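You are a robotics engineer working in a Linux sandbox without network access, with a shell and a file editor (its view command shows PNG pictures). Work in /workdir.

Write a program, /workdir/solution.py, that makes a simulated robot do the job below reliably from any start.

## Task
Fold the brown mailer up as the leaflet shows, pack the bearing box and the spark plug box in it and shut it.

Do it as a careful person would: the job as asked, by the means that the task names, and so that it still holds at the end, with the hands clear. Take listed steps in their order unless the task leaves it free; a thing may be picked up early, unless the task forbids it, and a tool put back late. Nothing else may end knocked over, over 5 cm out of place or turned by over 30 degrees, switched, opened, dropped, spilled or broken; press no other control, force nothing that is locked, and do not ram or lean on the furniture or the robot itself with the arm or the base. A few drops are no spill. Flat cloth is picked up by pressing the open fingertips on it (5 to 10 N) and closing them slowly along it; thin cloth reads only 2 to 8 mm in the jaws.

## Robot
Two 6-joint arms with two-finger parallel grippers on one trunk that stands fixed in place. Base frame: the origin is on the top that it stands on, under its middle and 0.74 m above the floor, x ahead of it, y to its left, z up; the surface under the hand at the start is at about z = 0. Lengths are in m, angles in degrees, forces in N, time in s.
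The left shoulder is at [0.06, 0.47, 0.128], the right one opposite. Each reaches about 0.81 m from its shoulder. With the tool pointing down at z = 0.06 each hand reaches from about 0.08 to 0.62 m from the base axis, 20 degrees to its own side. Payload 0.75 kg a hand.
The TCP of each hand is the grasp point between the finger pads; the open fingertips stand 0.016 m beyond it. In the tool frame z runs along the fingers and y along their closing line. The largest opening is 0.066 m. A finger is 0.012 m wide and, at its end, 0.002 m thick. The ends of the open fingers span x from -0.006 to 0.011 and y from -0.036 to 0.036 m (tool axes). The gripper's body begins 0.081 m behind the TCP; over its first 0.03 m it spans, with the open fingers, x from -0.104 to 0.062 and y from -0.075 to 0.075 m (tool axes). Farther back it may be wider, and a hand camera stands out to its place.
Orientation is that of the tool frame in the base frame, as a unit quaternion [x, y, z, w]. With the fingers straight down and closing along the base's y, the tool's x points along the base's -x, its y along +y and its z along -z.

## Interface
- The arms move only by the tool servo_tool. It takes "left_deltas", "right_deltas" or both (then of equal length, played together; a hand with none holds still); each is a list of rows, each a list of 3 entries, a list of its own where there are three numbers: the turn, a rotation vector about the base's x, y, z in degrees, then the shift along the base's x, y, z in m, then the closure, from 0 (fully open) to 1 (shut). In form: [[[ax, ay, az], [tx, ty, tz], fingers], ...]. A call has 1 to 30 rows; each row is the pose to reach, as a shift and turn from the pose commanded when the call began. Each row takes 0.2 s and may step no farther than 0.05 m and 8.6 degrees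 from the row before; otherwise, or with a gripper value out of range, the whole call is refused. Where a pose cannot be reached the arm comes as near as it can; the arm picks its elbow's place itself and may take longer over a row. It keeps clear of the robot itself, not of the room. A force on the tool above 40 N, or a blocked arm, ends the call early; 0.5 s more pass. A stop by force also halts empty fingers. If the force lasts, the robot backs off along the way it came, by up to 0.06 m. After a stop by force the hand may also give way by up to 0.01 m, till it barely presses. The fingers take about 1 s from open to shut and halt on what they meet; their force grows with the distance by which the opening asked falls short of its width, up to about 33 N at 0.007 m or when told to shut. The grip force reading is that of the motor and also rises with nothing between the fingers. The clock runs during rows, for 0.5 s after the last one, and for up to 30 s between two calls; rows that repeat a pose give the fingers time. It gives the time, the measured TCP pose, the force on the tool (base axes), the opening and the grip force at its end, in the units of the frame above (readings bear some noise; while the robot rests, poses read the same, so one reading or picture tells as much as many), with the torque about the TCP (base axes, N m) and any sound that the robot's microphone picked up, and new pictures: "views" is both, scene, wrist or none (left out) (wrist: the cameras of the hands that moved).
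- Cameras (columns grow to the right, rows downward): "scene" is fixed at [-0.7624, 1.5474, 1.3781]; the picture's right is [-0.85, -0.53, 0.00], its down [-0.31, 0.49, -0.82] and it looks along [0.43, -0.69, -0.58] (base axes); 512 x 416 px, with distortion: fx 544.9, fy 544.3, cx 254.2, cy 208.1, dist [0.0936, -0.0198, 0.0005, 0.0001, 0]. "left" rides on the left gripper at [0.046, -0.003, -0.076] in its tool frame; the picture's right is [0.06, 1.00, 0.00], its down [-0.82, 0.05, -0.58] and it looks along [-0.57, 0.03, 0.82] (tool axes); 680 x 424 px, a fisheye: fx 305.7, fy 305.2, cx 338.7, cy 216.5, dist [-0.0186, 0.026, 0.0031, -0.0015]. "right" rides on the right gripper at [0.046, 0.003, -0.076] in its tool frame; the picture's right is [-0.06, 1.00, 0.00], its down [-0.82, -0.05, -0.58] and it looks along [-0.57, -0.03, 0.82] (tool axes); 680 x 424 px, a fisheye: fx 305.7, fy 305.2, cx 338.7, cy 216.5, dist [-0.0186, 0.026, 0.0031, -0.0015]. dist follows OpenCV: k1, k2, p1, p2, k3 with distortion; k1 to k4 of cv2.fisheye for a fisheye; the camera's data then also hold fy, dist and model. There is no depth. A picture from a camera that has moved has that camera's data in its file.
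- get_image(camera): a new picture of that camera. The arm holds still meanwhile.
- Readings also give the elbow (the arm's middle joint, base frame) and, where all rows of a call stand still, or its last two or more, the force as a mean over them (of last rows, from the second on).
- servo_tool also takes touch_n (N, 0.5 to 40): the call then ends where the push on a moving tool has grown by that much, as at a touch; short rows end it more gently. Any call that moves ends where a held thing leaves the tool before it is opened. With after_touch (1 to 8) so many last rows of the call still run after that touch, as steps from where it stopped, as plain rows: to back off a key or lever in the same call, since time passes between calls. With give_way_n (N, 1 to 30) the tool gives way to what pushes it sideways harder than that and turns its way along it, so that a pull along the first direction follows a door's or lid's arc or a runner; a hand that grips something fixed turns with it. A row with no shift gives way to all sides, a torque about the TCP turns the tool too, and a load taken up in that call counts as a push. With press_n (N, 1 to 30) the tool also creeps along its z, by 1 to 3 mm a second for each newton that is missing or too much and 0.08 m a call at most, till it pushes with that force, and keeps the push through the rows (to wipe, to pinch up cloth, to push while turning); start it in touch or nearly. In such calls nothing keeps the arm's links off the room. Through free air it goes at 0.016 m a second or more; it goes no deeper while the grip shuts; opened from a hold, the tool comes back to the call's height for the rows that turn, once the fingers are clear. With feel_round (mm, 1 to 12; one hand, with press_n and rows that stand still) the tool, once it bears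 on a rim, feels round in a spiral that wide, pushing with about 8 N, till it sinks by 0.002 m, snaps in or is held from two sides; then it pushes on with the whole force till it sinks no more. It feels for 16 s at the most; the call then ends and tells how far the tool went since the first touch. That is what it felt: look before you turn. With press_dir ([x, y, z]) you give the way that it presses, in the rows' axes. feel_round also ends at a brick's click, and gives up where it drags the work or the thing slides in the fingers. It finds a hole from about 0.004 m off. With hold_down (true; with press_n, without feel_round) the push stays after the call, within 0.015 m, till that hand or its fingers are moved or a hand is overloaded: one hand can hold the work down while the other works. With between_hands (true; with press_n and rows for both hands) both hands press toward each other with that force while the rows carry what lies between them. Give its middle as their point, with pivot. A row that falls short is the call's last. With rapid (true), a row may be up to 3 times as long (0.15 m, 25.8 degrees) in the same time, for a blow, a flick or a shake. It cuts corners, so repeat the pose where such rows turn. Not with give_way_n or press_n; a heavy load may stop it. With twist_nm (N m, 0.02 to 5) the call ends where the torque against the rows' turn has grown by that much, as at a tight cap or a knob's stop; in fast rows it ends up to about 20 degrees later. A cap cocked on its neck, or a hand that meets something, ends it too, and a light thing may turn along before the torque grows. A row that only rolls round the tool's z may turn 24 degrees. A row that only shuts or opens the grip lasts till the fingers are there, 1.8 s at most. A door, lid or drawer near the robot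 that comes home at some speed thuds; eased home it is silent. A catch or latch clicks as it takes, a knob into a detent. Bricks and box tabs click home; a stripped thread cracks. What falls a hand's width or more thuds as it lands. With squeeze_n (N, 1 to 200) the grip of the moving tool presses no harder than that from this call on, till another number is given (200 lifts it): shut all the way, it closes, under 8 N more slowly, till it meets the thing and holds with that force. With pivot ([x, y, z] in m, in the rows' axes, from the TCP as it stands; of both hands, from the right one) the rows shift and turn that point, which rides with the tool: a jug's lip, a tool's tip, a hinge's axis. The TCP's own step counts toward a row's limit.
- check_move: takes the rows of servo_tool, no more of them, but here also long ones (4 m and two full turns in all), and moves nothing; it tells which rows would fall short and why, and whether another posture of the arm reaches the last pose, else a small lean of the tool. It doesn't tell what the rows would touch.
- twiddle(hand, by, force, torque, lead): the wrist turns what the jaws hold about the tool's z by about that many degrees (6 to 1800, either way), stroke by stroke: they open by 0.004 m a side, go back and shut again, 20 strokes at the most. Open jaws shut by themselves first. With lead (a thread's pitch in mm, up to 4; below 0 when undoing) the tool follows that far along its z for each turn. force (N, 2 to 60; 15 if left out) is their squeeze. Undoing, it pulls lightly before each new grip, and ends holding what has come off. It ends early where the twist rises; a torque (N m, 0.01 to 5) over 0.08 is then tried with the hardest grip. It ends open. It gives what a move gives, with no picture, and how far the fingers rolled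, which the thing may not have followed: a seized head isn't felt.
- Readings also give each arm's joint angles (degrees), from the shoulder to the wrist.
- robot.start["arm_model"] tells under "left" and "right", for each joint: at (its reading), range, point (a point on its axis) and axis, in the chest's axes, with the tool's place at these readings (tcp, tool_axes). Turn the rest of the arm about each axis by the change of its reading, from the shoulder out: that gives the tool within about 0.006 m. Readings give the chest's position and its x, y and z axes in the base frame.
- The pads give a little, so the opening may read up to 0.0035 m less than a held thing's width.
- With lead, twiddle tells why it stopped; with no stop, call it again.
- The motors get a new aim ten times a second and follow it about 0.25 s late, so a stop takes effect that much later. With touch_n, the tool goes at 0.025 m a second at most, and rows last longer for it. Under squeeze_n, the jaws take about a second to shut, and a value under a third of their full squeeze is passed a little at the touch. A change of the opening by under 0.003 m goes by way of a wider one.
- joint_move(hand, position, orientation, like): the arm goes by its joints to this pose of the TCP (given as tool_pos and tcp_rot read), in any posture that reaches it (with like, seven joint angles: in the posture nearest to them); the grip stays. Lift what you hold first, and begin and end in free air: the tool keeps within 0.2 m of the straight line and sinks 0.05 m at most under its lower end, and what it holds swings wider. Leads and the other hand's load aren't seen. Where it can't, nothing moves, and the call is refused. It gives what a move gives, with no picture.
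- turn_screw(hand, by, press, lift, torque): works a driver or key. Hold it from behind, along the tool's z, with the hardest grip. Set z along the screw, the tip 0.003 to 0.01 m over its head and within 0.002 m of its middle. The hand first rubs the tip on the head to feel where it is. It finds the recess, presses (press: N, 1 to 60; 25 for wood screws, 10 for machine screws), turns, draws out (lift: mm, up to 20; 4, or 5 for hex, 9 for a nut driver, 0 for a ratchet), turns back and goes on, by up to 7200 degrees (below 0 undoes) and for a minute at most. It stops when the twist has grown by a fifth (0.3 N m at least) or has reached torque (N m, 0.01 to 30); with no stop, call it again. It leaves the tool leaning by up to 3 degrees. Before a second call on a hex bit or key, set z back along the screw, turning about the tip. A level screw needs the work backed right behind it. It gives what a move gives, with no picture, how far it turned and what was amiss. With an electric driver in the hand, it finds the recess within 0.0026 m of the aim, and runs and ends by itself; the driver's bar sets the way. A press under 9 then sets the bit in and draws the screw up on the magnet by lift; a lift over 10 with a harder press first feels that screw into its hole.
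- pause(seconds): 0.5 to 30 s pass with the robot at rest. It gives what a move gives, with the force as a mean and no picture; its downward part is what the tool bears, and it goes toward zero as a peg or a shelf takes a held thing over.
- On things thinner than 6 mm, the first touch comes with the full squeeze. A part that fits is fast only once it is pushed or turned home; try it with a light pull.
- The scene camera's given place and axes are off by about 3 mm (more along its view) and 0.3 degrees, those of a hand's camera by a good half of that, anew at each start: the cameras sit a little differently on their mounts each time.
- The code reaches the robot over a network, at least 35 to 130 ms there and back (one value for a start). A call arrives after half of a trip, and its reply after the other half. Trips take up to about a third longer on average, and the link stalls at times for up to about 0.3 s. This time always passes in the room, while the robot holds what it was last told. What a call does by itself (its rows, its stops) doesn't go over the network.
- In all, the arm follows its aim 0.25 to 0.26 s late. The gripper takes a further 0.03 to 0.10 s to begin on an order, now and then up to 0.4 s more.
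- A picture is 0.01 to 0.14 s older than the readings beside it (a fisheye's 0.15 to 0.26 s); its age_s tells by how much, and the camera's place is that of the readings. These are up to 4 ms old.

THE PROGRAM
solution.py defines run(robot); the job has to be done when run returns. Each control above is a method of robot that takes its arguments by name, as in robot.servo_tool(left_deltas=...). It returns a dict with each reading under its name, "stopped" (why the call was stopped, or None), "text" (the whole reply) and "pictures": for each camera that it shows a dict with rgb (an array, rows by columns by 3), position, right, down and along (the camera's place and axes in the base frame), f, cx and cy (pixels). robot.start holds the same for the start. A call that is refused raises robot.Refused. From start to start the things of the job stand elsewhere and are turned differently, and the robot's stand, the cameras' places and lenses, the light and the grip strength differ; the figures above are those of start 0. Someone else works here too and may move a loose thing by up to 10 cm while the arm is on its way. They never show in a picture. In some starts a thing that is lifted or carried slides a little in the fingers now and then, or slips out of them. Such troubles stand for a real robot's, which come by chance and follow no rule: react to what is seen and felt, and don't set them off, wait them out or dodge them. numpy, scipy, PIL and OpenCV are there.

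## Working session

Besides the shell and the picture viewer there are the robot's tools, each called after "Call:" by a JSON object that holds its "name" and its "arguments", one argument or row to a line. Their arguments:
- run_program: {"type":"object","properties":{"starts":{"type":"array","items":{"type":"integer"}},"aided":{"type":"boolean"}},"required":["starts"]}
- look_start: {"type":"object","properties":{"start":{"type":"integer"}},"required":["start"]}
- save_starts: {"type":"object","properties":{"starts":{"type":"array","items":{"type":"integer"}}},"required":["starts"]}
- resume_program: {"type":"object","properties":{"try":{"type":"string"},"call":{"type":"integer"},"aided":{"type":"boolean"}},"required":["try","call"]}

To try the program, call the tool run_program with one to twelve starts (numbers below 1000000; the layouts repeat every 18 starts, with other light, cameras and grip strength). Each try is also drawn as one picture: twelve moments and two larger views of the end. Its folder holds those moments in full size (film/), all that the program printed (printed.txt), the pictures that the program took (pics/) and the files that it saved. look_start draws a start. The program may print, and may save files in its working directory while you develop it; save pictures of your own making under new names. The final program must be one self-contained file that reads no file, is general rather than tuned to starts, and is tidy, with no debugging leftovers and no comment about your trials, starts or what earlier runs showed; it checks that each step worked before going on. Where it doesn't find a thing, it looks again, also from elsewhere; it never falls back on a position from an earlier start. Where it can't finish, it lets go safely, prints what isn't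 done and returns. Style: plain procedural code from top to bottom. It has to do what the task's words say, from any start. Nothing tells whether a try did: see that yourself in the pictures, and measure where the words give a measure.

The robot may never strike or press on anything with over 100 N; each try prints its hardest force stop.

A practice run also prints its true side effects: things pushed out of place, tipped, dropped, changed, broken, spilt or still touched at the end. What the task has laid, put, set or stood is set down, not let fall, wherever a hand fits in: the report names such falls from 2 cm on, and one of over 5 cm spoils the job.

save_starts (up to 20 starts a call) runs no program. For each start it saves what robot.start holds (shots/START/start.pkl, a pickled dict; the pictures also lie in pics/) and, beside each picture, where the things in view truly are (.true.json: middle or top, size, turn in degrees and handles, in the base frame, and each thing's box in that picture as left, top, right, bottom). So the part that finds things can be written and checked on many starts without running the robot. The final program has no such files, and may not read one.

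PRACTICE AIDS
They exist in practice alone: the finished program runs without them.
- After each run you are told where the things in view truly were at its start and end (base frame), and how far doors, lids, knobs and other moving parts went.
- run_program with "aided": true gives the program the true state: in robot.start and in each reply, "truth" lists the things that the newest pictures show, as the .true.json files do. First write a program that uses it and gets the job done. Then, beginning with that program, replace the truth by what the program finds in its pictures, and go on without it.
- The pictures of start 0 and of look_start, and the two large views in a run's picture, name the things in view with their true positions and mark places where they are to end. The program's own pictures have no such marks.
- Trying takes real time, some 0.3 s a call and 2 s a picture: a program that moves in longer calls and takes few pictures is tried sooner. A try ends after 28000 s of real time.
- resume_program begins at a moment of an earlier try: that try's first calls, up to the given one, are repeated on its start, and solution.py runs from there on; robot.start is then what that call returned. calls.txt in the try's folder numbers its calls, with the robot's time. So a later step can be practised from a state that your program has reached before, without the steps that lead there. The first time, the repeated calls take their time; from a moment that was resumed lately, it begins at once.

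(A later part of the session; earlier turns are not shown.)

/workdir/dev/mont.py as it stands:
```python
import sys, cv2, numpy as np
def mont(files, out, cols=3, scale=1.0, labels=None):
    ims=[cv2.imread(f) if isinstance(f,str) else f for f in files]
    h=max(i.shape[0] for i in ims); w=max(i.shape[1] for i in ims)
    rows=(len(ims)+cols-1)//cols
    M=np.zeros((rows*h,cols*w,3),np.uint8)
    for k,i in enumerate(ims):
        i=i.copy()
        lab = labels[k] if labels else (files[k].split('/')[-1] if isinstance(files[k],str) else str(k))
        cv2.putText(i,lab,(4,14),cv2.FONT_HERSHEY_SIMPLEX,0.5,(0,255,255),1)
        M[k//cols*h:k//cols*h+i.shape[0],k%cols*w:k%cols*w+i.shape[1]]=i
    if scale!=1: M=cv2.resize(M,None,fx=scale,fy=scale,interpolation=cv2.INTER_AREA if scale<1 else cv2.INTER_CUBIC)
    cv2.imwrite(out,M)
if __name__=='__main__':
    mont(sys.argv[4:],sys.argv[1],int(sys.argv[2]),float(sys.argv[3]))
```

View /workdir/view/c.png

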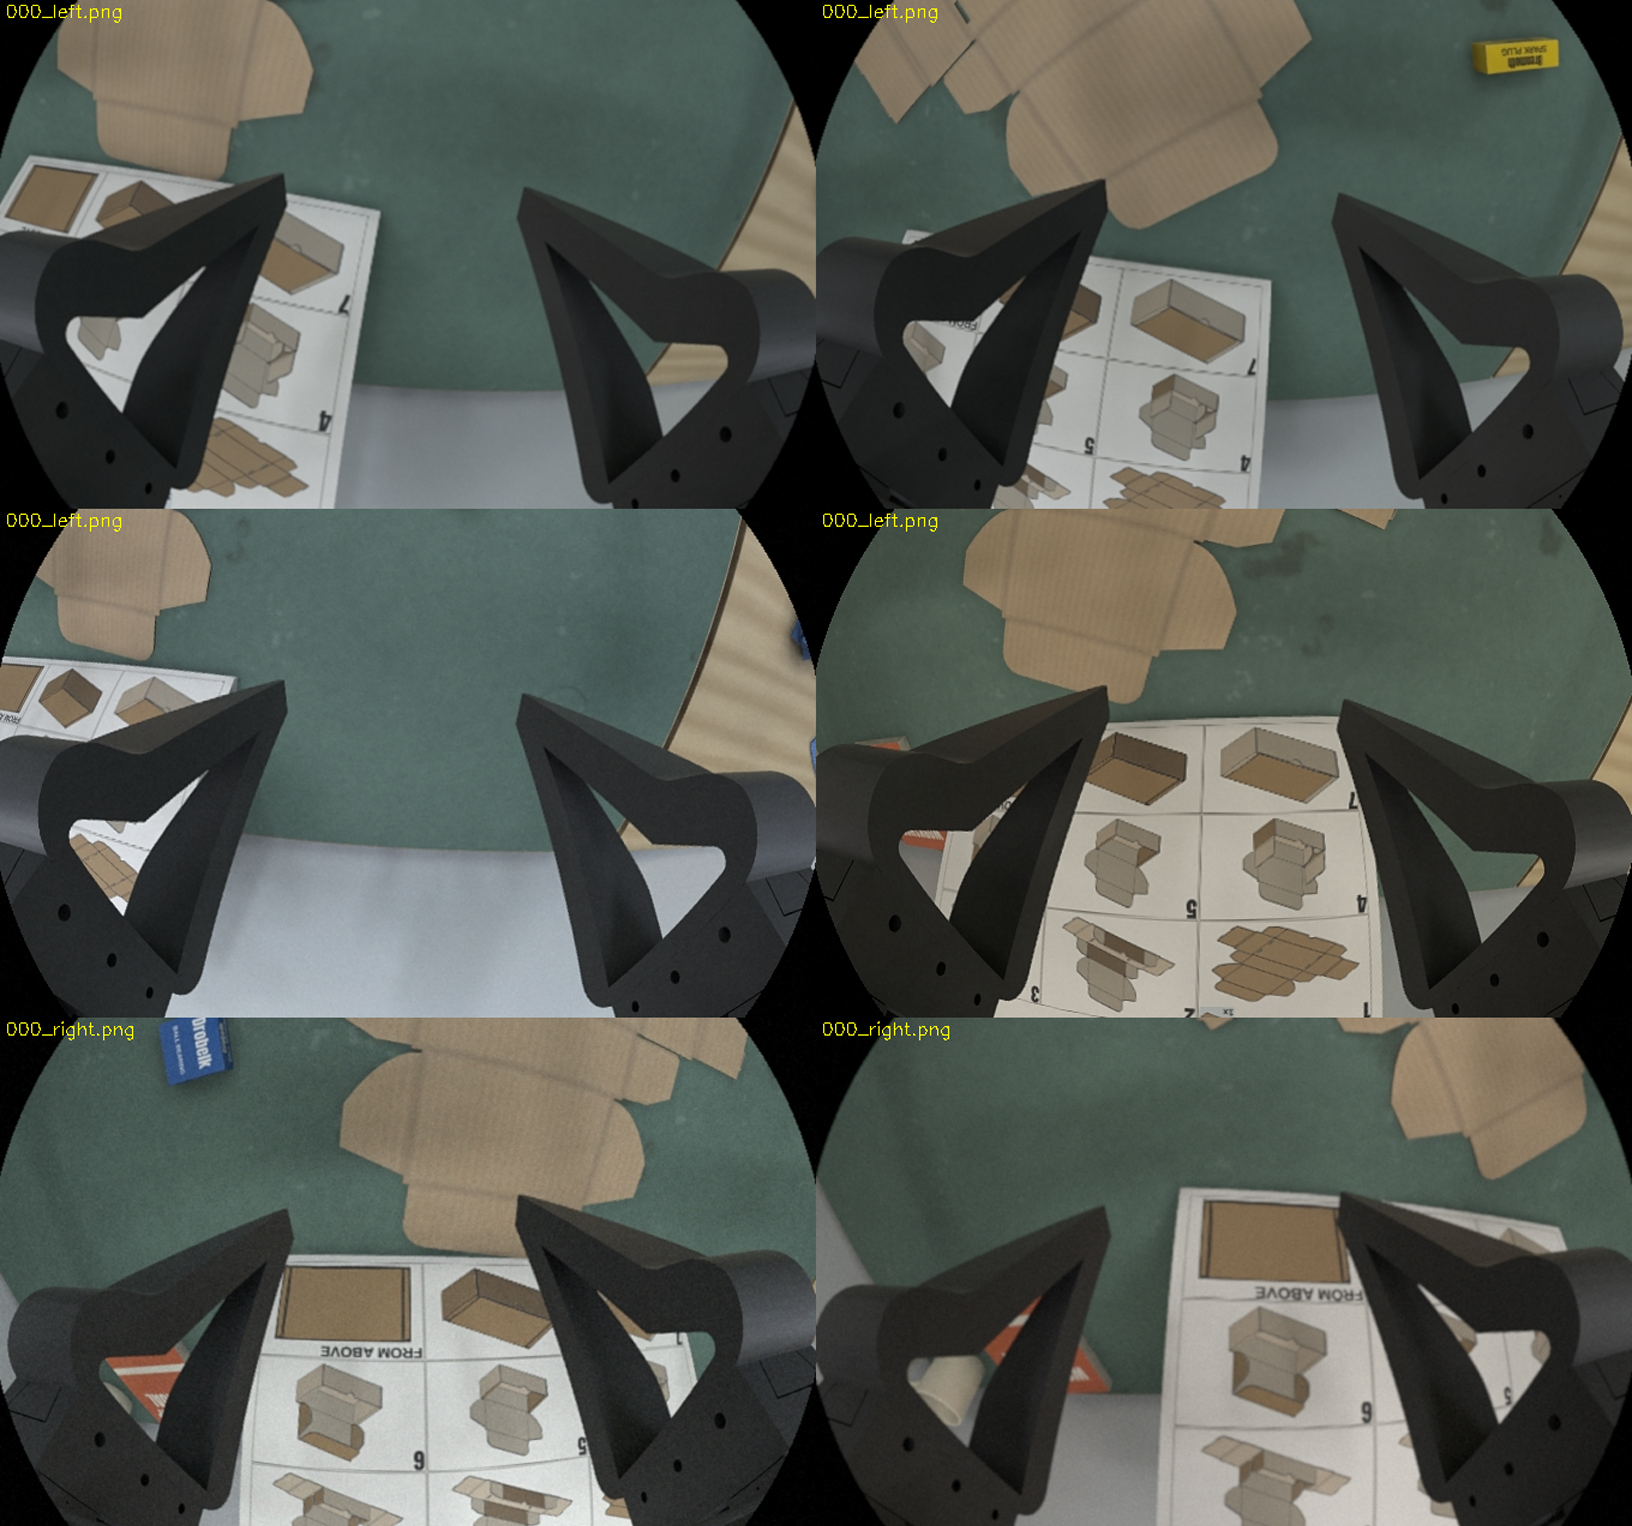

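```bash
cd /workdir; python3 - <<'E'
import json, numpy as np, pickle
acc={}
for s in range(18):
    T={}
    for c in ['scene','left','right']:
        for t in json.load(open(f'/workdir/shots/{s}/pics/000_{c}.true.json'))['things']: T[t['name']]=t
    m=T['brown mailer']; a=np.radians(m['yaw']); R=np.array([[np.cos(a),-np.sin(a),0],[np.sin(a),np.cos(a),0],[0,0,1]]); c=np.array(m['centre'])*[1,1,0]
    for n,t in T.items():
        if n.startswith('brown mailer '):
            for k in ['centre','pivot','top']:
                if k in t: acc.setdefault((n,k),[]).append(R.T@(np.array(t[k])-c))
            if 'axis' in t: acc.setdefault((n,'axis'),[]).append(R.T@np.array(t['axis']))
            if 'handles' in t: acc.setdefault((n,'h'),[]).append(R.T@(np.array(t['handles'][0])-c))
            if 'shut_open' in t: acc.setdefault((n,'so'),[]).append(np.array(t['shut_open']+[t['now']])/1000)
    d=pickle.load(open(f'shots/{s}/start.pkl','rb'))
    print(s,'mast in mailer frame',(R.T@(-c)).round(3), 'L',d['left_tool_pos'],'R',d['right_tool_pos'],d['arm_model']['left']['point'][1],d['arm_model']['right']['point'][1],d['chest position'], d['pictures']['scene']['position'])
    for n in ['mailer leaflet','workshop manual']:
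        if n in T: print('    ',T[n])
for k in sorted(acc): print(k,len(acc[k]),(np.mean(acc[k],0)*1000).round(1),(np.std(acc[k],0)*1000).round(1))
E
```

```text
0 mast in mailer frame [ 0.064 -0.18   0.   ] L [0.3082, 0.1756, 0.2381] R [0.2765, -0.0884, 0.2584] [0.06, 0.47, 0.0] [0.06, -0.47, 0.0] [-0.0001, -0.0, 0.128] [-0.7624  1.5474  1.3781]
1 mast in mailer frame [-0.098 -0.123  0.   ] L [0.3953, 0.4707, 0.2045] R [0.2735, -0.3653, 0.3204] [0.06, 0.47, 0.0] [0.06, -0.47, 0.0] [-0.0, -0.0001, 0.128] [-0.2655  0.9171  1.0467]
     {'name': 'workshop manual', 'centre': [0.555, -0.43, 0.009], 'size': [0.15, 0.21, 0.018], 'yaw': -84.0, 'tilt': 0, 'foot_top_z': [0.0, 0.018], 'box': [253, 176, 371, 288]}
2 mast in mailer frame [0.005 0.193 0.   ] L [0.3245, 0.2648, 0.2898] R [0.3523, -0.0348, 0.2057] [0.06, 0.47, 0.0] [0.06, -0.47, 0.0] [0.0, -0.0001, 0.128] [ 0.5206 -1.2804  1.1407]
3 mast in mailer frame [ 0.038 -0.167  0.   ] L [0.3804, 0.1741, 0.2068] R [0.3308, -0.1266, 0.2077] [0.06, 0.47, 0.0] [0.06, -0.47, 0.0] [0.0001, -0.0001, 0.1281] [-0.2483 -0.5563  0.6225]
     {'name': 'mailer leaflet', 'centre': [0.55, -0.058, 0.133], 'size': [0.42, 0.193, 0.265], 'yaw': -97.0, 'tilt': 0, 'foot_top_z': [0.0, 0.265], 'box': [167, 200, 586, 455]}
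4 mast in mailer frame [-0.185  0.098  0.   ] L [0.388, 0.4371, 0.2309] R [0.3962, -0.4702, 0.2042] [0.06, 0.47, 0.0] [0.06, -0.47, 0.0] [0.0001, -0.0001, 0.1279] [ 0.6636 -0.7299  0.7186]
5 mast in mailer frame [0.055 0.142 0.   ] L [0.3516, 0.0441, 0.2053] R [0.3266, -0.2618, 0.2685] [0.06, 0.47, 0.0] [0.06, -0.47, 0.0] [0.0, -0.0001, 0.128] [ 0.7358 -0.9428  0.8323]
6 mast in mailer frame [-0.085  0.149  0.   ] L [0.3199, 0.1532, 0.2465] R [0.3424, -0.0903, 0.2061] [0.06, 0.47, 0.0] [0.06, -0.47, 0.0] [0.0002, 0.0, 0.128] [ 0.5714 -1.2836  1.0966]
7 mast in mailer frame [-0.001  0.183  0.   ] L [0.3771, 0.2723, 0.2079] R [0.3449, -0.0778, 0.2059] [0.06, 0.47, 0.0] [0.06, -0.47, 0.0] [-0.0002, 0.0, 0.1278] [0.8133 0.5002 1.1636]
8 mast in mailer frame [0.09  0.127 0.   ] L [0.3353, 0.1157, 0.2368] R [0.3289, -0.1322, 0.2581] [0.06, 0.47, 0.0] [0.06, -0.47, 0.0] [0.0, 0.0, 0.128] [ 0.6132 -0.6438  1.108 ]
9 mast in mailer frame [-0.125 -0.13   0.   ] L [0.3366, 0.1104, 0.207] R [0.3871, -0.2162, 0.207] [0.06, 0.47, 0.0] [0.06, -0.47, 0.0] [0.0001, -0.0, 0.128] [-0.2793 -0.529   0.718 ]
     {'name': 'mailer leaflet', 'centre': [0.575, -0.063, 0.133], 'size': [0.42, 0.193, 0.265], 'yaw': -98.0, 'tilt': 0, 'foot_top_z': [0.0, 0.265], 'box': [265, 143, 624, 481]}
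10 mast in mailer frame [0.004 0.211 0.   ] L [0.3049, 0.1808, 0.2566] R [0.3383, -0.1045, 0.2068] [0.06, 0.47, 0.0] [0.06, -0.47, 0.0] [-0.0001, 0.0001, 0.1279] [ 0.9378 -0.7908  1.3376]
11 mast in mailer frame [-0.052  0.19   0.   ] L [0.3226, 0.1471, 0.242] R [0.2798, -0.0771, 0.2532] [0.06, 0.47, 0.0] [0.06, -0.47, 0.0] [0.0001, -0.0002, 0.128] [ 0.6283 -0.7395  1.0262]
12 mast in mailer frame [ 0.136 -0.151  0.   ] L [0.4068, 0.3558, 0.2467] R [0.3533, -0.0221, 0.205] [0.06, 0.47, 0.0] [0.06, -0.47, 0.0] [0.0001, -0.0002, 0.128] [0.0538 0.2242 1.0027]
     {'name': 'mailer leaflet', 'centre': [0.564, -0.034, 0.133], 'size': [0.42, 0.193, 0.265], 'yaw': -97.0, 'tilt': 0, 'foot_top_z': [0.0, 0.265], 'box': [116, 181, 566, 445]}
13 mast in mailer frame [0.003 0.189 0.   ] L [0.3543, 0.2223, 0.2079] R [0.3404, -0.0977, 0.2061] [0.06, 0.47, 0.0] [0.06, -0.47, 0.0] [-0.0001, -0.0, 0.1281] [ 0.6187 -1.102   1.3779]
14 mast in mailer frame [0.004 0.202 0.   ] L [0.4158, 0.3119, 0.2394] R [0.3516, -0.043, 0.2054] [0.06, 0.47, 0.0] [0.06, -0.47, 0.0] [0.0, 0.0001, 0.1279] [ 0.3806 -0.7438  0.6468]
15 mast in mailer frame [0.043 0.216 0.   ] L [0.3788, 0.1778, 0.208] R [0.2814, -0.0707, 0.2526] [0.06, 0.47, 0.0] [0.06, -0.47, 0.0] [-0.0001, 0.0001, 0.128] [ 0.8755 -0.7463  1.4231]
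16 mast in mailer frame [-0.129  0.131  0.   ] L [0.3015, 0.2905, 0.3177] R [0.2894, 0.0131, 0.2054] [0.06, 0.47, 0.0] [0.06, -0.47, 0.0] [-0.0002, -0.0, 0.128] [0.2472 0.1136 1.0753]
17 mast in mailer frame [ 0.035 -0.146  0.   ] L [0.345, 0.0835, 0.2375] R [0.3103, -0.1707, 0.2411] [0.06, 0.47, 0.0] [0.06, -0.47, 0.0] [-0.0001, 0.0, 0.1279] [-0.4541  0.7887  0.9936]
     {'name': 'mailer leaflet', 'centre': [0.555, 0.0, 0.133], 'size': [0.42, 0.193, 0.265], 'yaw': -84.0, 'tilt': 0, 'foot_top_z': [0.0, 0.265], 'box': [287, 199, 611, 462]}
('brown mailer back wall', 'axis') 17 [ 1.e+03 -2.e-01  0.e+00] [2.1 4.8 0. ]
('brown mailer back wall', 'centre') 17 [-0.1 88.3  2. ] [0.5 0.3 0. ]
('brown mailer back wall', 'pivot') 17 [ 0.  56.5  2. ] [0.5 0.4 0. ]
('brown mailer back wall', 'so') 17 [90.  0.  0.] [0. 0. 0.]
('brown mailer front wall', 'axis') 11 [-1.0001e+03  2.0000e-01  0.0000e+00] [1.9 4.6 0. ]
('brown mailer front wall', 'centre') 11 [ -0.1 -87.7   2. ] [0.6 0.4 0. ]
('brown mailer front wall', 'pivot') 11 [  0.1 -56.3   2. ] [0.4 0.4 0. ]
('brown mailer front wall', 'so') 11 [90.  0.  0.] [0. 0. 0.]
('brown mailer inside', 'top') 18 [-0.1  4.1  3. ] [0.4 0.3 0. ]
('brown mailer left back ear', 'axis') 15 [1.000e-01 9.998e+02 0.000e+00] [4.5 2.  0. ]
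('brown mailer left back ear', 'centre') 15 [-115.1   86.6    2. ] [0.6 0.5 0. ]
('brown mailer left back ear', 'h') 15 [-134.5   82.8    2. ] [0.3 0.5 0. ]
('brown mailer left back ear', 'pivot') 15 [-90.   88.7   2. ] [0.5 0.5 0. ]
('brown mailer left back ear', 'so') 15 [90.  0.  0.] [0. 0. 0.]
('brown mailer left front ear', 'axis') 11 [2.0000e-01 1.0001e+03 0.0000e+00] [4.6 1.9 0. ]
('brown mailer left front ear', 'centre') 11 [-115.   -86.6    2. ] [0.5 0.6 0. ]
('brown mailer left front ear', 'h') 11 [-134.4  -82.8    2. ] [0.6 0.7 0. ]
('brown mailer left front ear', 'pivot') 11 [-89.9 -88.8   2. ] [0.4 0.2 0. ]
('brown mailer left front ear', 'so') 11 [90.  0.  0.] [0. 0. 0.]
('brown mailer left inner wall', 'axis') 15 [1.000e-01 9.999e+02 0.000e+00] [4.4 2.  0. ]
('brown mailer left inner wall', 'centre') 15 [-194.2   -0.2    2. ] [0.5 1.  0. ]
('brown mailer left inner wall', 'h') 15 [-2.174e+02 -1.000e-01  2.000e+00] [0.4 0.9 0. ]
('brown mailer left inner wall', 'pivot') 15 [-163.2   -0.2    2. ] [0.3 0.9 0. ]
('brown mailer left inner wall', 'so') 15 [90.  0.  0.] [0. 0. 0.]
('brown mailer left lid wing', 'axis') 11 [-3.000e-01  9.997e+02  0.000e+00] [4.5 2.1 0. ]
('brown mailer left lid wing', 'centre') 11 [-105.4  174.8    2. ] [0.8 0.7 0. ]
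('brown mailer left lid wing', 'h') 11 [-128.1  186.2    2. ] [0.7 0.7 0. ]
('brown mailer left lid wing', 'pivot') 11 [-82.1 172.8   2. ] [0.7 0.5 0. ]
('brown mailer left lid wing', 'so') 11 [90.  0.  0.] [0. 0. 0.]
('brown mailer left outer wall', 'axis') 15 [-6.000e-01  9.998e+02  0.000e+00] [4.5 2.  0. ]
('brown mailer left outer wall', 'centre') 15 [-1.25e+02 -1.00e-01  2.00e+00] [0.4 0.7 0. ]
('brown mailer left outer wall', 'pivot') 15 [-93.3   0.    2. ] [0.5 0.5 0. ]
('brown mailer left outer wall', 'so') 15 [90.  0.  0.] [0. 0. 0.]
('brown mailer left wall top', 'axis') 14 [-2.000e-01  9.999e+02  0.000e+00] [4.3 2.1 0. ]
('brown mailer left wall top', 'centre') 14 [-1.6e+02 -1.0e-01  2.0e+00] [0.5 0.6 0. ]
('brown mailer left wall top', 'pivot') 14 [-156.3   -0.2    2. ] [0.4 0.8 0. ]
('brown mailer left wall top', 'so') 14 [90.  0.  0.] [0. 0. 0.]
('brown mailer lid', 'axis') 8 [ 1.0001e+03 -4.0000e-01  0.0000e+00] [2.1 4.8 0. ]
('brown mailer lid', 'centre') 8 [  0.  174.7   2. ] [0.7 0.3 0. ]
('brown mailer lid', 'pivot') 8 [  0.2 119.6   2. ] [0.6 0.3 0. ]
('brown mailer lid', 'so') 8 [90.  0.  0.] [0. 0. 0.]
('brown mailer right back ear', 'axis') 12 [-4.000e-01 -9.997e+02  0.000e+00] [5.1 2.  0. ]
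('brown mailer right back ear', 'centre') 12 [114.9  86.7   2. ] [0.7 0.7 0. ]
('brown mailer right back ear', 'h') 12 [134.4  82.9   2. ] [0.6 0.8 0. ]
('brown mailer right back ear', 'pivot') 12 [89.9 88.8  2. ] [0.7 0.6 0. ]
('brown mailer right back ear', 'so') 12 [90.  0.  0.] [0. 0. 0.]
('brown mailer right front ear', 'axis') 13 [   -1.3 -1000.2     0. ] [4.9 2.  0. ]
('brown mailer right front ear', 'centre') 13 [115.  -86.6   2. ] [0.5 0.7 0. ]
('brown mailer right front ear', 'h') 13 [134.4 -82.6   2. ] [0.4 0.7 0. ]
('brown mailer right front ear', 'pivot') 13 [ 89.9 -88.6   2. ] [0.5 0.7 0. ]
('brown mailer right front ear', 'so') 13 [90.  0.  0.] [0. 0. 0.]
('brown mailer right inner wall', 'axis') 15 [-5.000e-01 -9.999e+02  0.000e+00] [5. 2. 0.]
('brown mailer right inner wall', 'centre') 15 [194.1   0.3   2. ] [0.4 1.  0. ]
('brown mailer right inner wall', 'h') 15 [217.4   0.3   2. ] [0.4 1.1 0. ]
('brown mailer right inner wall', 'pivot') 15 [1.632e+02 1.000e-01 2.000e+00] [0.4 0.9 0. ]
('brown mailer right inner wall', 'so') 15 [90.  0.  0.] [0. 0. 0.]
('brown mailer right lid wing', 'axis') 8 [-2.000e-01 -9.996e+02  0.000e+00] [5.4 2.  0. ]
('brown mailer right lid wing', 'centre') 8 [105.4 174.9   2. ] [1.1 0.6 0. ]
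('brown mailer right lid wing', 'h') 8 [128.2 186.1   2. ] [1.1 0.8 0. ]
('brown mailer right lid wing', 'pivot') 8 [ 82.2 172.8   2. ] [0.9 0.5 0. ]
('brown mailer right lid wing', 'so') 8 [90.  0.  0.] [0. 0. 0.]
('brown mailer right outer wall', 'axis') 18 [-5.000e-01 -9.999e+02  0.000e+00] [4.9 2.  0. ]
('brown mailer right outer wall', 'centre') 18 [1.251e+02 1.000e-01 2.000e+00] [0.3 0.8 0. ]
('brown mailer right outer wall', 'pivot') 18 [93.3  0.1  2. ] [0.3 0.6 0. ]
('brown mailer right outer wall', 'so') 18 [90.  0.  0.] [0. 0. 0.]
('brown mailer right wall top', 'axis') 16 [-8.000e-01 -9.999e+02  0.000e+00] [5. 2. 0.]
('brown mailer right wall top', 'centre') 16 [159.8   0.    2. ] [0.4 0.9 0. ]
('brown mailer right wall top', 'pivot') 16 [1.564e+02 1.000e-01 2.000e+00] [0.4 0.8 0. ]
('brown mailer right wall top', 'so') 16 [90.  0.  0.] [0. 0. 0.]
('brown mailer tuck flap', 'axis') 5 [ 1.0002e+03 -4.0000e-01  0.0000e+00] [2.2 5.5 0. ]
('brown mailer tuck flap', 'centre') 5 [2.000e-01 2.575e+02 2.000e+00] [1.2 0.2 0. ]
('brown mailer tuck flap', 'h') 5 [1.000e-01 2.774e+02 2.000e+00] [1.5 0.4 0. ]
('brown mailer tuck flap', 'pivot') 5 [2.000e-01 2.292e+02 2.000e+00] [1.4 0.3 0. ]
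('brown mailer tuck flap', 'so') 5 [90.  0.  0.] [0. 0. 0.]
```

Call:
{"name": "look_start", "arguments": {
  "start": 7
}}

```text
time: 0.0
left_tool_pos: [0.3771, 0.2723, 0.2079]
left_tcp_rot: [0.001, 1.0, 0.004, -0.004]
left_contact_force: [-0.8, -0.3, -0.4]
left_wrist_torque: [0.01, 0.0, 0.01]
left_opening: 0.0659
left_finger_force: 0.1
left_joint angles: [32.0, 3.2, 0.0, 90.0, -0.1, 87.5, 31.9]
left_elbow: [0.1248, 0.4303, 0.424]
right_tool_pos: [0.3449, -0.0778, 0.2059]
right_tcp_rot: [-0.001, 1.0, -0.005, -0.005]
right_contact_force: [1.3, 0.8, 1.1]
right_wrist_torque: [-0.03, 0.03, 0.05]
right_opening: 0.0659
right_finger_force: 0.1
right_joint angles: [54.0, 27.2, 0.0, 55.5, 0.2, 98.2, 53.9]
right_elbow: [0.1721, -0.3159, 0.3681]
chest position: [-0.0002, 0.0, 0.1278]
chest axes: [[1.0, -0.0002, 0.0], [0.0002, 1.0, 0.0], [0.0, 0.0, 1.0]]
pictures: runs/002_start7/pics/000_scene.png, runs/002_start7/pics/000_right.png, runs/002_start7/pics/000_left.png
```

```bash
cd /workdir; python3 - <<'E'
import cv2,sys
sys.path.insert(0,'dev')
from mont import mont
a=cv2.imread('shots/7/pics/000_scene.png')[100:320,180:440]
b=cv2.imread('shots/16/pics/000_scene.png')[130:350,200:460]
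c=cv2.imread('shots/14/pics/000_scene.png')[130:350,100:360]
d=cv2.imread('shots/4/pics/000_scene.png')[90:310,80:340]
mont([cv2.resize(i,None,fx=3,fy=3,interpolation=cv2.INTER_CUBIC) for i in (a,b,c,d)],'view/a.png',2)
E
```

```text
(no output)
```

View /workdir/view/a.png

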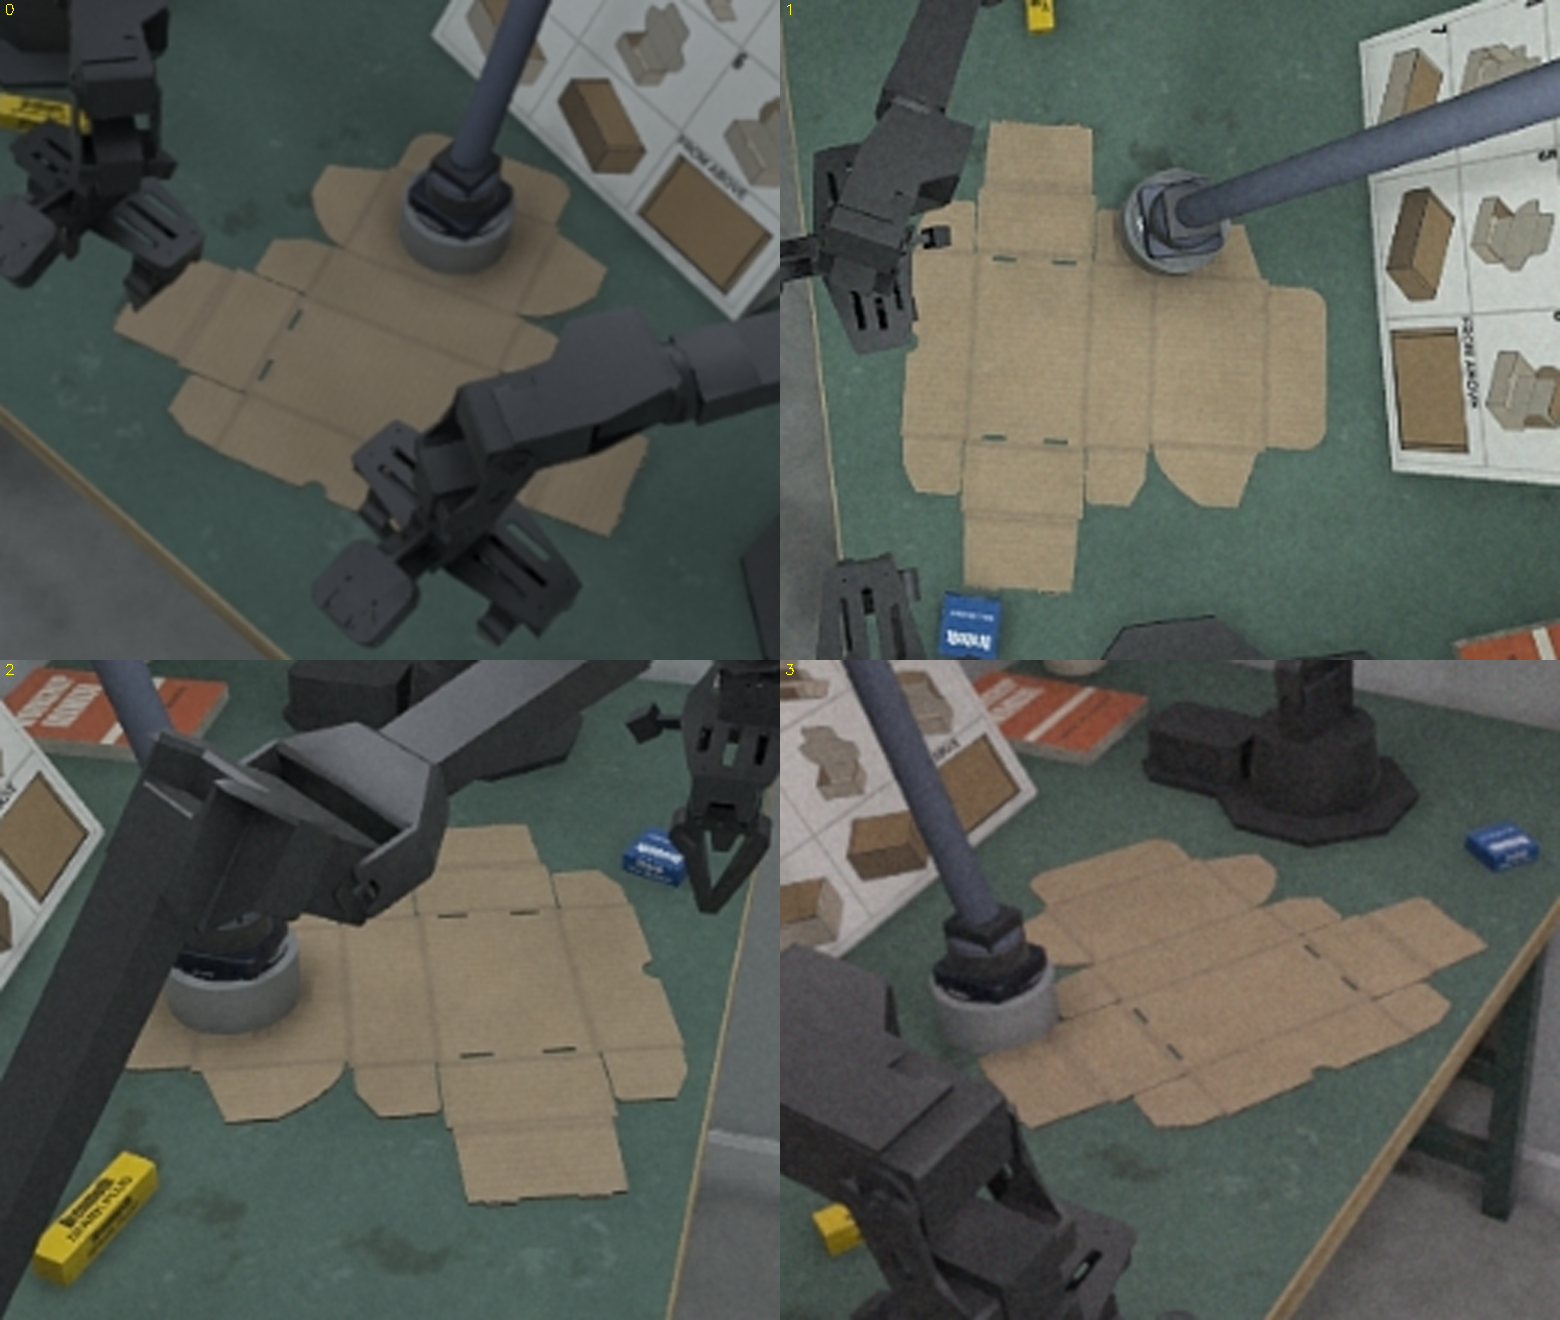

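```bash
cd /workdir; cat > solution.py <<'E'
import numpy as np, time, os, sys
from scipy.spatial.transform import Rotation as Rot
def pose(r,h): return np.array(r[h+'_tool_pos']), Rot.from_quat(r[h+'_tcp_rot'])
def go(robot,r,h,p,R,g=0,views='none'):
    p0,R0=pose(r,h); d=np.array(p)-p0; w=(R*R0.inv()).as_rotvec(degrees=True)
    n=int(max(np.linalg.norm(d)/0.03,np.linalg.norm(w)/6))+1
    rows=[[list(w*k/n),list(d*k/n),g] for k in range(1,n+1)]
    r=robot.servo_tool(**{h+'_deltas':rows},views=views)
    p1,R1=pose(r,h); print(h,'aim',p,'got',p1,(R1*R.inv()).as_rotvec(degrees=True).round(1),r['stopped'])
    return r
def run(robot):
    print(os.getcwd(), os.listdir('.'), sys.version)
    print([a for a in dir(robot) if not a.startswith('__')])
    r=robot.start
    print(r.keys())
    D=Rot.from_quat([0,1,0,0])
    r=go(robot,r,'left',[0.25,0.3,0.25],D)
    r=go(robot,r,'right',[0.40,-0.06,0.27],Rot.from_euler('y',-5,degrees=True)*D,views='wrist')
    print(r['text']); print(r.keys()); print(r.get('truth'))
    r=go(robot,r,'right',[0.44,-0.06,0.33],Rot.from_euler('y',-15,degrees=True)*D,views='wrist')
    r=go(robot,r,'right',[0.48,-0.16,0.27],Rot.from_euler('y',-15,degrees=True)*D,views='wrist')
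    r=go(robot,r,'right',[0.48,0.04,0.27],Rot.from_euler('y',-15,degrees=True)*D,views='wrist')
    r=go(robot,r,'right',[0.45,-0.06,0.2],Rot.from_euler('y',-15,degrees=True)*D,views='wrist')
    r=go(robot,r,'right',[0.2,0.0,0.25],Rot.from_euler('y',25,degrees=True)*D,views='wrist')
    r=go(robot,r,'right',[0.15,0.0,0.12],Rot.from_euler('y',15,degrees=True)*D,views='both')
    r=robot.get_image(camera='left'); print(r)
E
```

```text
(no output)
```

Call:
{"name": "run_program", "arguments": {
  "starts": [3],
  "aided": true
}}

```text
start 3: the program ran to its end; ended at 12 s after 9 calls; force stops 0; side effects: none; picture: runs/003_start3/film.png
truly, at the start (base frame, m): brown mailer middle [0.171, 0.003, 0.002], turned -102.0 degrees; bearing box middle [0.237, -0.275, 0.009], turned -1.0 degrees; brown mailer inside top [0.175, 0.003, 0.003], turned -102.0 degrees; spark plug box middle [0.206, 0.303, 0.011], turned 139.0 degrees; brown mailer right lid wing middle [0.32, -0.136, 0.002], turned to 0.0 degrees (shut 90.0, open 0.0); brown mailer lid middle [0.342, -0.033, 0.002], turned to -0.0 degrees (shut 90.0, open 0.0); brown mailer right back ear middle [0.232, -0.127, 0.002], turned to 0.0 degrees (shut 90.0, open 0.0); brown mailer left lid wing middle [0.364, 0.069, 0.002], turned to 0.0 degrees (shut 90.0, open 0.0); brown mailer left back ear middle [0.28, 0.098, 0.002], turned to 0.0 degrees (shut 90.0, open 0.0); brown mailer tuck flap middle [0.423, -0.051, 0.002], turned to -0.0 degrees (shut 90.0, open 0.0); brown mailer back wall middle [0.257, -0.015, 0.002], turned to -0.0 degrees (shut 90.0, open 0.0); mailer leaflet middle [0.55, -0.058, 0.133], turned -97.0 degrees; brown mailer left inner wall middle [0.212,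 0.193, 0.002], turned to 0.0 degrees (shut 90.0, open 0.0); brown mailer left wall top middle [0.205, 0.16, 0.002], turned to 0.0 degrees (shut 90.0, open 0.0); brown mailer right outer wall middle [0.145, -0.119, 0.002], turned to -0.0 degrees (shut 90.0, open 0.0); brown mailer left outer wall middle [0.197, 0.126, 0.002], turned to -0.0 degrees (shut 90.0, open 0.0)
truly, at the end (base frame, m): brown mailer middle [0.171, 0.003, 0.002], turned -102.0 degrees; bearing box middle [0.237, -0.275, 0.009], turned -1.0 degrees; brown mailer inside top [0.175, 0.003, 0.003], turned -102.0 degrees; spark plug box middle [0.206, 0.303, 0.011], turned 139.0 degrees; brown mailer front wall middle [0.085, 0.022, 0.002], turned to 0.0 degrees (shut 90.0, open 0.0); brown mailer back wall middle [0.257, -0.015, 0.002], turned to -0.0 degrees (shut 90.0, open 0.0); brown mailer right outer wall middle [0.145, -0.119, 0.002], turned to -0.0 degrees (shut 90.0, open 0.0); brown mailer right front ear middle [0.062, -0.091, 0.002], turned to -0.0 degrees (shut 90.0, open 0.0); brown mailer left outer wall middle [0.197, 0.126, 0.002], turned to -0.0 degrees (shut 90.0, open 0.0); brown mailer left front ear middle [0.111, 0.134, 0.002], turned to -0.0 degrees (shut 90.0, open 0.0); brown mailer right wall top middle [0.138, -0.153, 0.002], turned to 0.0 degrees (shut 90.0, open 0.0); brown mailer right back ear middle [0.232, -0.127, 0.002], turned to 0.0 degrees (shut 90.0, open 0.0); brown mailer left back ear middle [0.28, 0.098, 0.002], turned to 0.0 degrees (shut 90.0, open 0.0); brown mailer left wall top middle [0.205, 0.16, 0.002], turned to 0.0 degrees (shut 90.0, open 0.0); brown mailer right inner wall middle [0.13, -0.186, 0.002], turned to 0.0 degrees (shut 90.0, open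 0.0); brown mailer lid middle [0.342, -0.033, 0.002], turned to -0.0 degrees (shut 90.0, open 0.0)
truly, parts that move: brown mailer right lid wing turns from 90 (shut) to 0 (open) degrees: 0 at the start, 0 to 0 on the way, 0 at the end; brown mailer lid turns from 90 (shut) to 0 (open) degrees: -0 at the start, -0 to -0 on the way, -0 at the end; brown mailer right back ear turns from 90 (shut) to 0 (open) degrees: 0 at the start, 0 to 0 on the way, 0 at the end; brown mailer left lid wing turns from 90 (shut) to 0 (open) degrees: 0 at the start, 0 to 0 on the way, 0 at the end; brown mailer left back ear turns from 90 (shut) to 0 (open) degrees: 0 at the start, 0 to 0 on the way, 0 at the end; brown mailer tuck flap turns from 90 (shut) to 0 (open) degrees: -0 at the start, -0 to -0 on the way, -0 at the end; brown mailer back wall turns from 90 (shut) to 0 (open) degrees: -0 at the start, -0 to -0 on the way, -0 at the end; brown mailer left inner wall turns from 90 (shut) to 0 (open) degrees: 0 at the start, 0 to 0 on the way, 0 at the end
 -0.21, 0.0], 'pivot': [0.103, 0.11, 0.002], 'now': -0.0, 'shut_open': [90.0, 0.0]}, {'name': 'brown mailer right wall top', 'centre': [0.138, -0.153, 0.002], 'moves': 'turns', 'axis': [-0.98, 0.21, 0.0], 'pivot': [0.138, -0.149, 0.002], 'now': 0.0, 'shut_open': [90.0, 0.0]}, {'name': 'brown mailer right back ear', 'centre': [0.232, -0.127, 0.002], 'handles': [[0.224, -0.145, 0.002]], 'moves': 'turns', 'axis': [-0.98, 0.21, 0.0], 'pivot': [0.239, -0.103, 0.002], 'now': 0.0, 'shut_open': [90.0, 0.0]}, {'name': 'brown mailer left back ear', 'centre': [0.28, 0.098, 0.002], 'handles': [[0.28, 0.117, 0.002]], 'moves': 'turns', 'axis': [0.98, -0.21, 0.0], 'pivot': [0.277, 0.073, 0.002], 'now': 0.0, 'shut_open': [90.0, 0.0]}, {'name':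 'brown mailer left wall top', 'centre': [0.205, 0.16, 0.002], 'moves': 'turns', 'axis': [0.98, -0.21, 0.0], 'pivot': [0.204, 0.156, 0.002], 'now': 0.0, 'shut_open': [90.0, 0.0]}, {'name': 'brown mailer right inner wall', 'centre': [0.13, -0.186, 0.002], 'handles': [[0.125, -0.209, 0.002]], 'moves': 'turns', 'axis': [-0.98, 0.21, 0.0], 'pivot': [0.137, -0.156, 0.002], 'now': 0.0, 'shut_open': [90.0, 0.0]}, {'name': 'brown mailer lid', 'centre': [0.342, -0.033, 0.002], 'moves': 'turns', 'axis': [-0.21, -0.98, 0.0], 'pivot': [0.288, -0.022, 0.002], 'now': -0.0, 'shut_open': [90.0, 0.0]}], 'pictures': {'left': {'position': array([0.2066, 0.295 , 0.3297]), 'right': array([-0.0609,  0.9981,  0.003 ]), 'down': array([0.8166, 0.048 , 0.5752]), 'along': array([ 0.574 ,  0.0375, -0.818 ]), 'f': 305.7, 'cx': 338.7, 'cy': 216.5, 'fy': 305.2, 'dist': array([-0.0186,  0.026 ,  0.0031, -0.0015]), 'model': 'fisheye', 'age_s': 0.192, 'rgb': array([[[0, 0, 0],
        [0, 0, 0],
        [0, 0, 0],
        ...,
        [1, 0, 0],
        [0, 0, 1],
        [0, 0, 0]],

       [[0, 0, 0],
        [0, 0, 1],
        [0, 1, 1],
        ...,
        [0, 0, 0],
        [0, 0, 0],
        [0, 0, 0]],

       [[0, 0, 0],
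        [0, 0, 0],
        [0, 0, 0],
        ...,
        [0, 0, 1],
        [0, 0, 0],
        [0, 0, 0]],

       ...,

       [[1, 1, 0],
        [1, 1, 1],
        [0, 0, 0],
        ...,
        [0, 0, 0],
        [1, 1, 1],
        [2, 1, 1]],

       [[0, 0, 0],
        [0, 0, 0],
        [0, 0, 0],
        ...,
        [0, 0, 0],
        [0, 0, 0],
        [0, 0, 0]],

       [[0, 0, 0],
        [0, 0, 0],
        [0, 0, 0],
        ...,
        [1, 1, 1],
        [1, 1, 2],
        [0, 0, 0]]], shape=(424, 680, 3), dtype=uint8)}}}
```

```bash
cd /workdir; ls runs/003_start3 runs/003_start3/*; cut -c1-600 runs/003_start3/printed.txt | head -40; cat runs/003_start3/calls.txt | cut -c1-300
```

```text
runs/003_start3/calls.txt
runs/003_start3/film.png
runs/003_start3/printed.txt
runs/003_start3/solution.py

runs/003_start3:
calls.txt
film
film.png
pics
printed.txt
solution.py

runs/003_start3/film:
00_0s.png
01_0s.png
02_6s.png
03_6s.png
04_6s.png
05_6s.png
06_12s.png
07_12s.png
08_12s.png
09_12s.png
10_12s.png
11_12s.png

runs/003_start3/pics:
000_left.json
000_left.png
000_right.json
000_right.png
000_scene.json
000_scene.png
002_right.json
002_right.png
003_right.json
003_right.png
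004_right.json
004_right.png
006_right.json
006_right.png
007_right.json
007_right.png
008_right.json
008_right.png
009_right.json
009_right.png
009_scene.json
009_scene.png
010_left.json
010_left.png
/workdir/runs/003_start3 ['.link', 'solution.py', 'printed.txt', 'pics'] 3.13.15 (main, Aug  5 2026, 12:25:43) [GCC 15.3.0]
['Refused', '_answer', '_n', 'start']
dict_keys(['stopped', 'text', 'time', 'left_tool_pos', 'left_tcp_rot', 'left_contact_force', 'left_wrist_torque', 'left_opening', 'left_finger_force', 'left_joint angles', 'left_elbow', 'right_tool_pos', 'right_tcp_rot', 'right_contact_force', 'right_wrist_torque', 'right_opening', 'right_finger_force', 'right_joint angles', 'right_elbow', 'chest position', 'chest axes', 'truth', 'pictures', 'arm_model'])
left aim [0.25, 0.3, 0.25] got [0.2545 0.2961 0.2546] [ 0.  -0.2  0. ] None
right aim [0.4, -0.06, 0.27] got [ 0.3884 -0.0709  0.2611] [0.5 0.8 0.1] None
time: 3.5
left_tool_pos: [0.2538, 0.2968, 0.2547]
left_tcp_rot: [0.0, 1.0, 0.001, 0.001]
left_contact_force: [7.3, -7.1, 4.8]
left_wrist_torque: [-0.26, -0.26, 0.0]
left_opening: 0.066
left_finger_force: 0.0
left_joint angles: [41.9, -18.6, 0.0, 104.2, -0.1, 94.4, 41.8]
left_elbow: [0.0312, 0.4961, 0.4312]
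right_tool_pos: [0.3884, -0.0709, 0.2611]
right_tcp_rot: [-0.001, 0.999, 0.004, 0.037]
right_contact_force: [-4.6, -5.6, -2.0]
right_wrist_torque: [0.31, -0.19, 0.04]
right_opening: 0.066
right_finger_force: 0.1
right_joint angles: [51.7, 44.2, 0.0, 14.0, -3.4, 118.9, 49.8]
right_elbow: [0.216, -0.2721, 0.302]
right hand out of reach, approached as far as the arm can: row 4 (row 4: the arm is stretched; short by 0.022 m and 1.0 degrees)
right joints allow a turn about the tool's z of: [120.0, -220.0]
chest position: [0.0001, -0.0001, 0.1281]
chest axes: [[1.0, 0.0, 0.0], [0.0, 1.0, 0.0], [0.0, 0.0, 1.0]]
dict_keys(['stopped', 'text', 'time', 'left_tool_pos', 'left_tcp_rot', 'left_contact_force', 'left_wrist_torque', 'left_opening', 'left_finger_force', 'left_joint angles', 'left_elbow', 'right_tool_pos', 'right_tcp_rot', 'right_contact_force', 'right_wrist_torque', 'right_opening', 'right_finger_force', 'right_joint angles', 'right_elbow', 'right hand out of reach, approached as far as the arm can', "right joints allow a turn about the tool's z of", 'chest position', 'chest axes', 'truth', 'pictures'])
[{'name': 'brown mailer', 'centre': [0.171, 0.003, 0.002], 'size': [0.186, 0.113, 0.003], 'yaw': -102.0, 'tilt': 0, 'foot_top_z': [0.0, 0.003]}, {'name': 'bearing box', 'centre': [0.237, -0.275, 0.009], 'size': [0.052, 0.052, 0.018], 'yaw': -1.0, 'tilt': 0, 'foot_top_z': [0.0, 0.018]}, {'name': 'brown mailer inside', 'top': [0.175, 0.003, 0.003], 'size': [0.142, 0.086], 'yaw': -102.0}, {'name': 'spark plug box', 'centre': [0.206, 0.303, 0.011], 'size': [0.088, 0.024, 0.021], 'yaw': 139.0, 'tilt': 0, 'foot_top_z': [0.0, 0.021]}, {'name': 'mailer leaflet', 'centre': [0.55, -0.058, 0.133], 'size'
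right aim [0.44, -0.06, 0.33] got [ 0.3884 -0.0709  0.2612] [ 0.4 10.8  0.3] None
right aim [0.48, -0.16, 0.27] got [ 0.4824 -0.1568  0.2523] [-1.3  1.8 -0.2] None
right aim [0.48, 0.04, 0.27] got [ 0.4788 -0.1245  0.2766] [ 0.8 -0.7 -0.1] None
right aim [0.45, -0.06, 0.2] got [ 0.4509 -0.0639  0.1982] [-0.6  0.3  0. ] None
right aim [0.2, 0.0, 0.25] got [0.2018 0.0026 0.2504] [-0.4 -0.8 -0.7] None
right aim [0.15, 0.0, 0.12] got [ 0.1483 -0.0028  0.1023] [-1.9  1.3  0.5] None
{'stopped': None, 'text': 'taken', 'taken': '', 'truth': [{'name': 'brown mailer', 'centre': [0.171, 0.003, 0.002], 'size': [0.186, 0.113, 0.003], 'yaw': -102.0, 'tilt': 0, 'foot_top_z': [0.0, 0.003]}, {'name': 'bearing box', 'centre': [0.237, -0.275, 0.009], 'size': [0.052, 0.052, 0.018], 'yaw': -1.0, 'tilt': 0, 'foot_top_z': [0.0, 0.018]}, {'name': 'brown mailer inside', 'top': [0.175, 0.003, 0.003], 'size': [0.142, 0.086], 'yaw': -102.0}, {'name': 'spark plug box', 'centre': [0.206, 0.303, 0.011], 'size': [0.088, 0.024, 0.021], 'yaw': 139.0, 'tilt': 0, 'foot_top_z': [0.0, 0.021]}, {'name': 
        [0, 0, 0],
        [0, 0, 0],
        ...,
        [1, 0, 0],
        [0, 0, 1],
1 2.0 s servo_tool
2 3.5 s servo_tool
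3 4.2 s servo_tool
4 5.8 s servo_tool
5 6.9 s servo_tool
6 8.3 s servo_tool
7 10.6 s servo_tool
8 12.2 s servo_tool
9 12.3 s get_image
```

View /workdir/runs/003_start3/film.png

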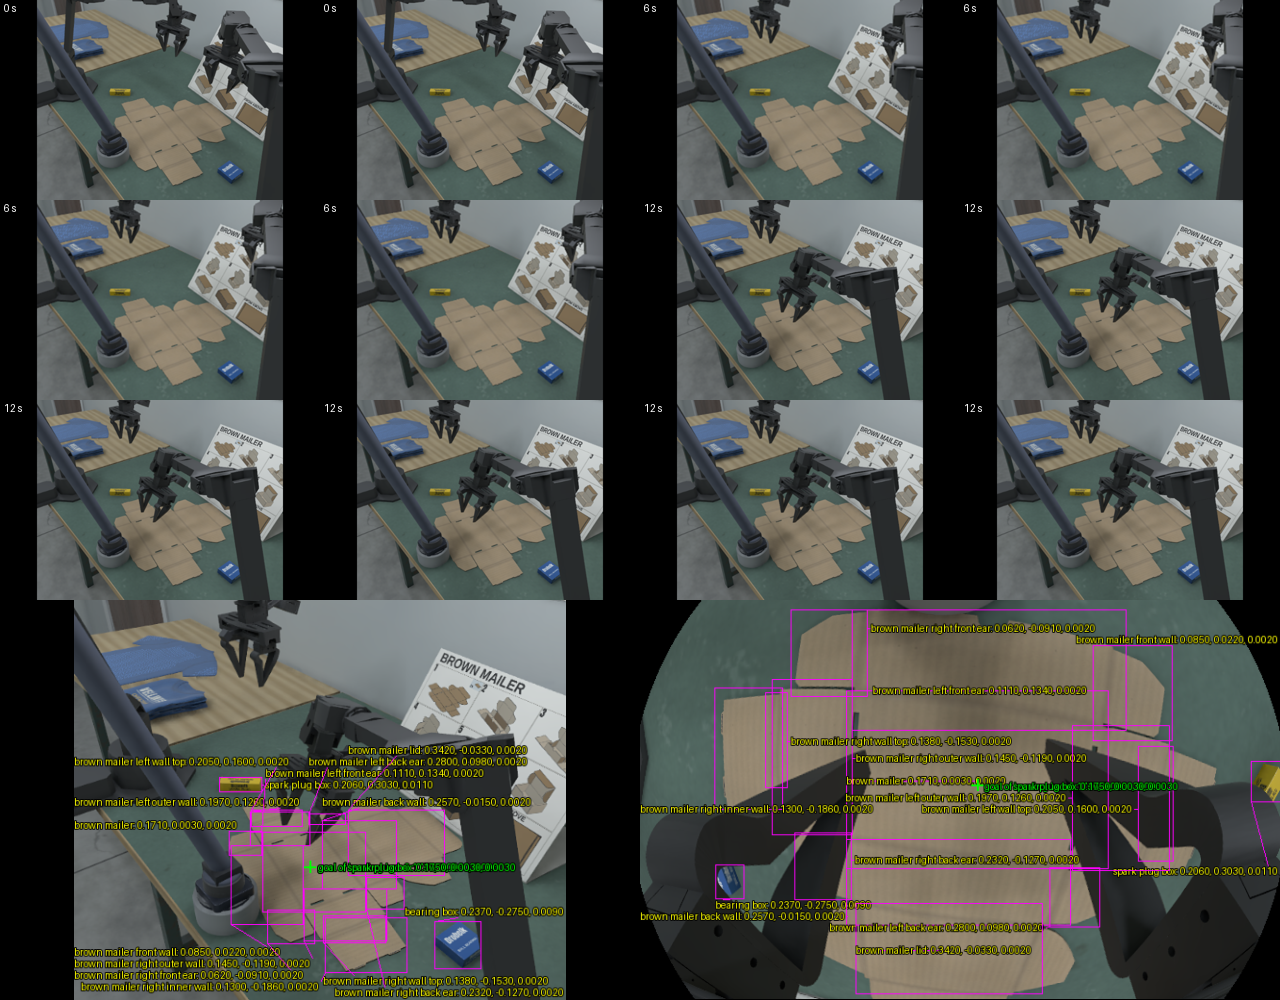

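```bash
cd /workdir; python3 - <<'E'
import cv2,sys
sys.path.insert(0,'dev')
from mont import mont
ims=[cv2.imread(f'runs/003_start3/pics/00{i}_right.png')[::-1,::-1] for i in (2,4,6,7)]
mont([cv2.resize(i,None,fx=1.45,fy=1.45,interpolation=cv2.INTER_CUBIC) for i in ims],'view/a.png',2)
E
```

```text
(no output)
```

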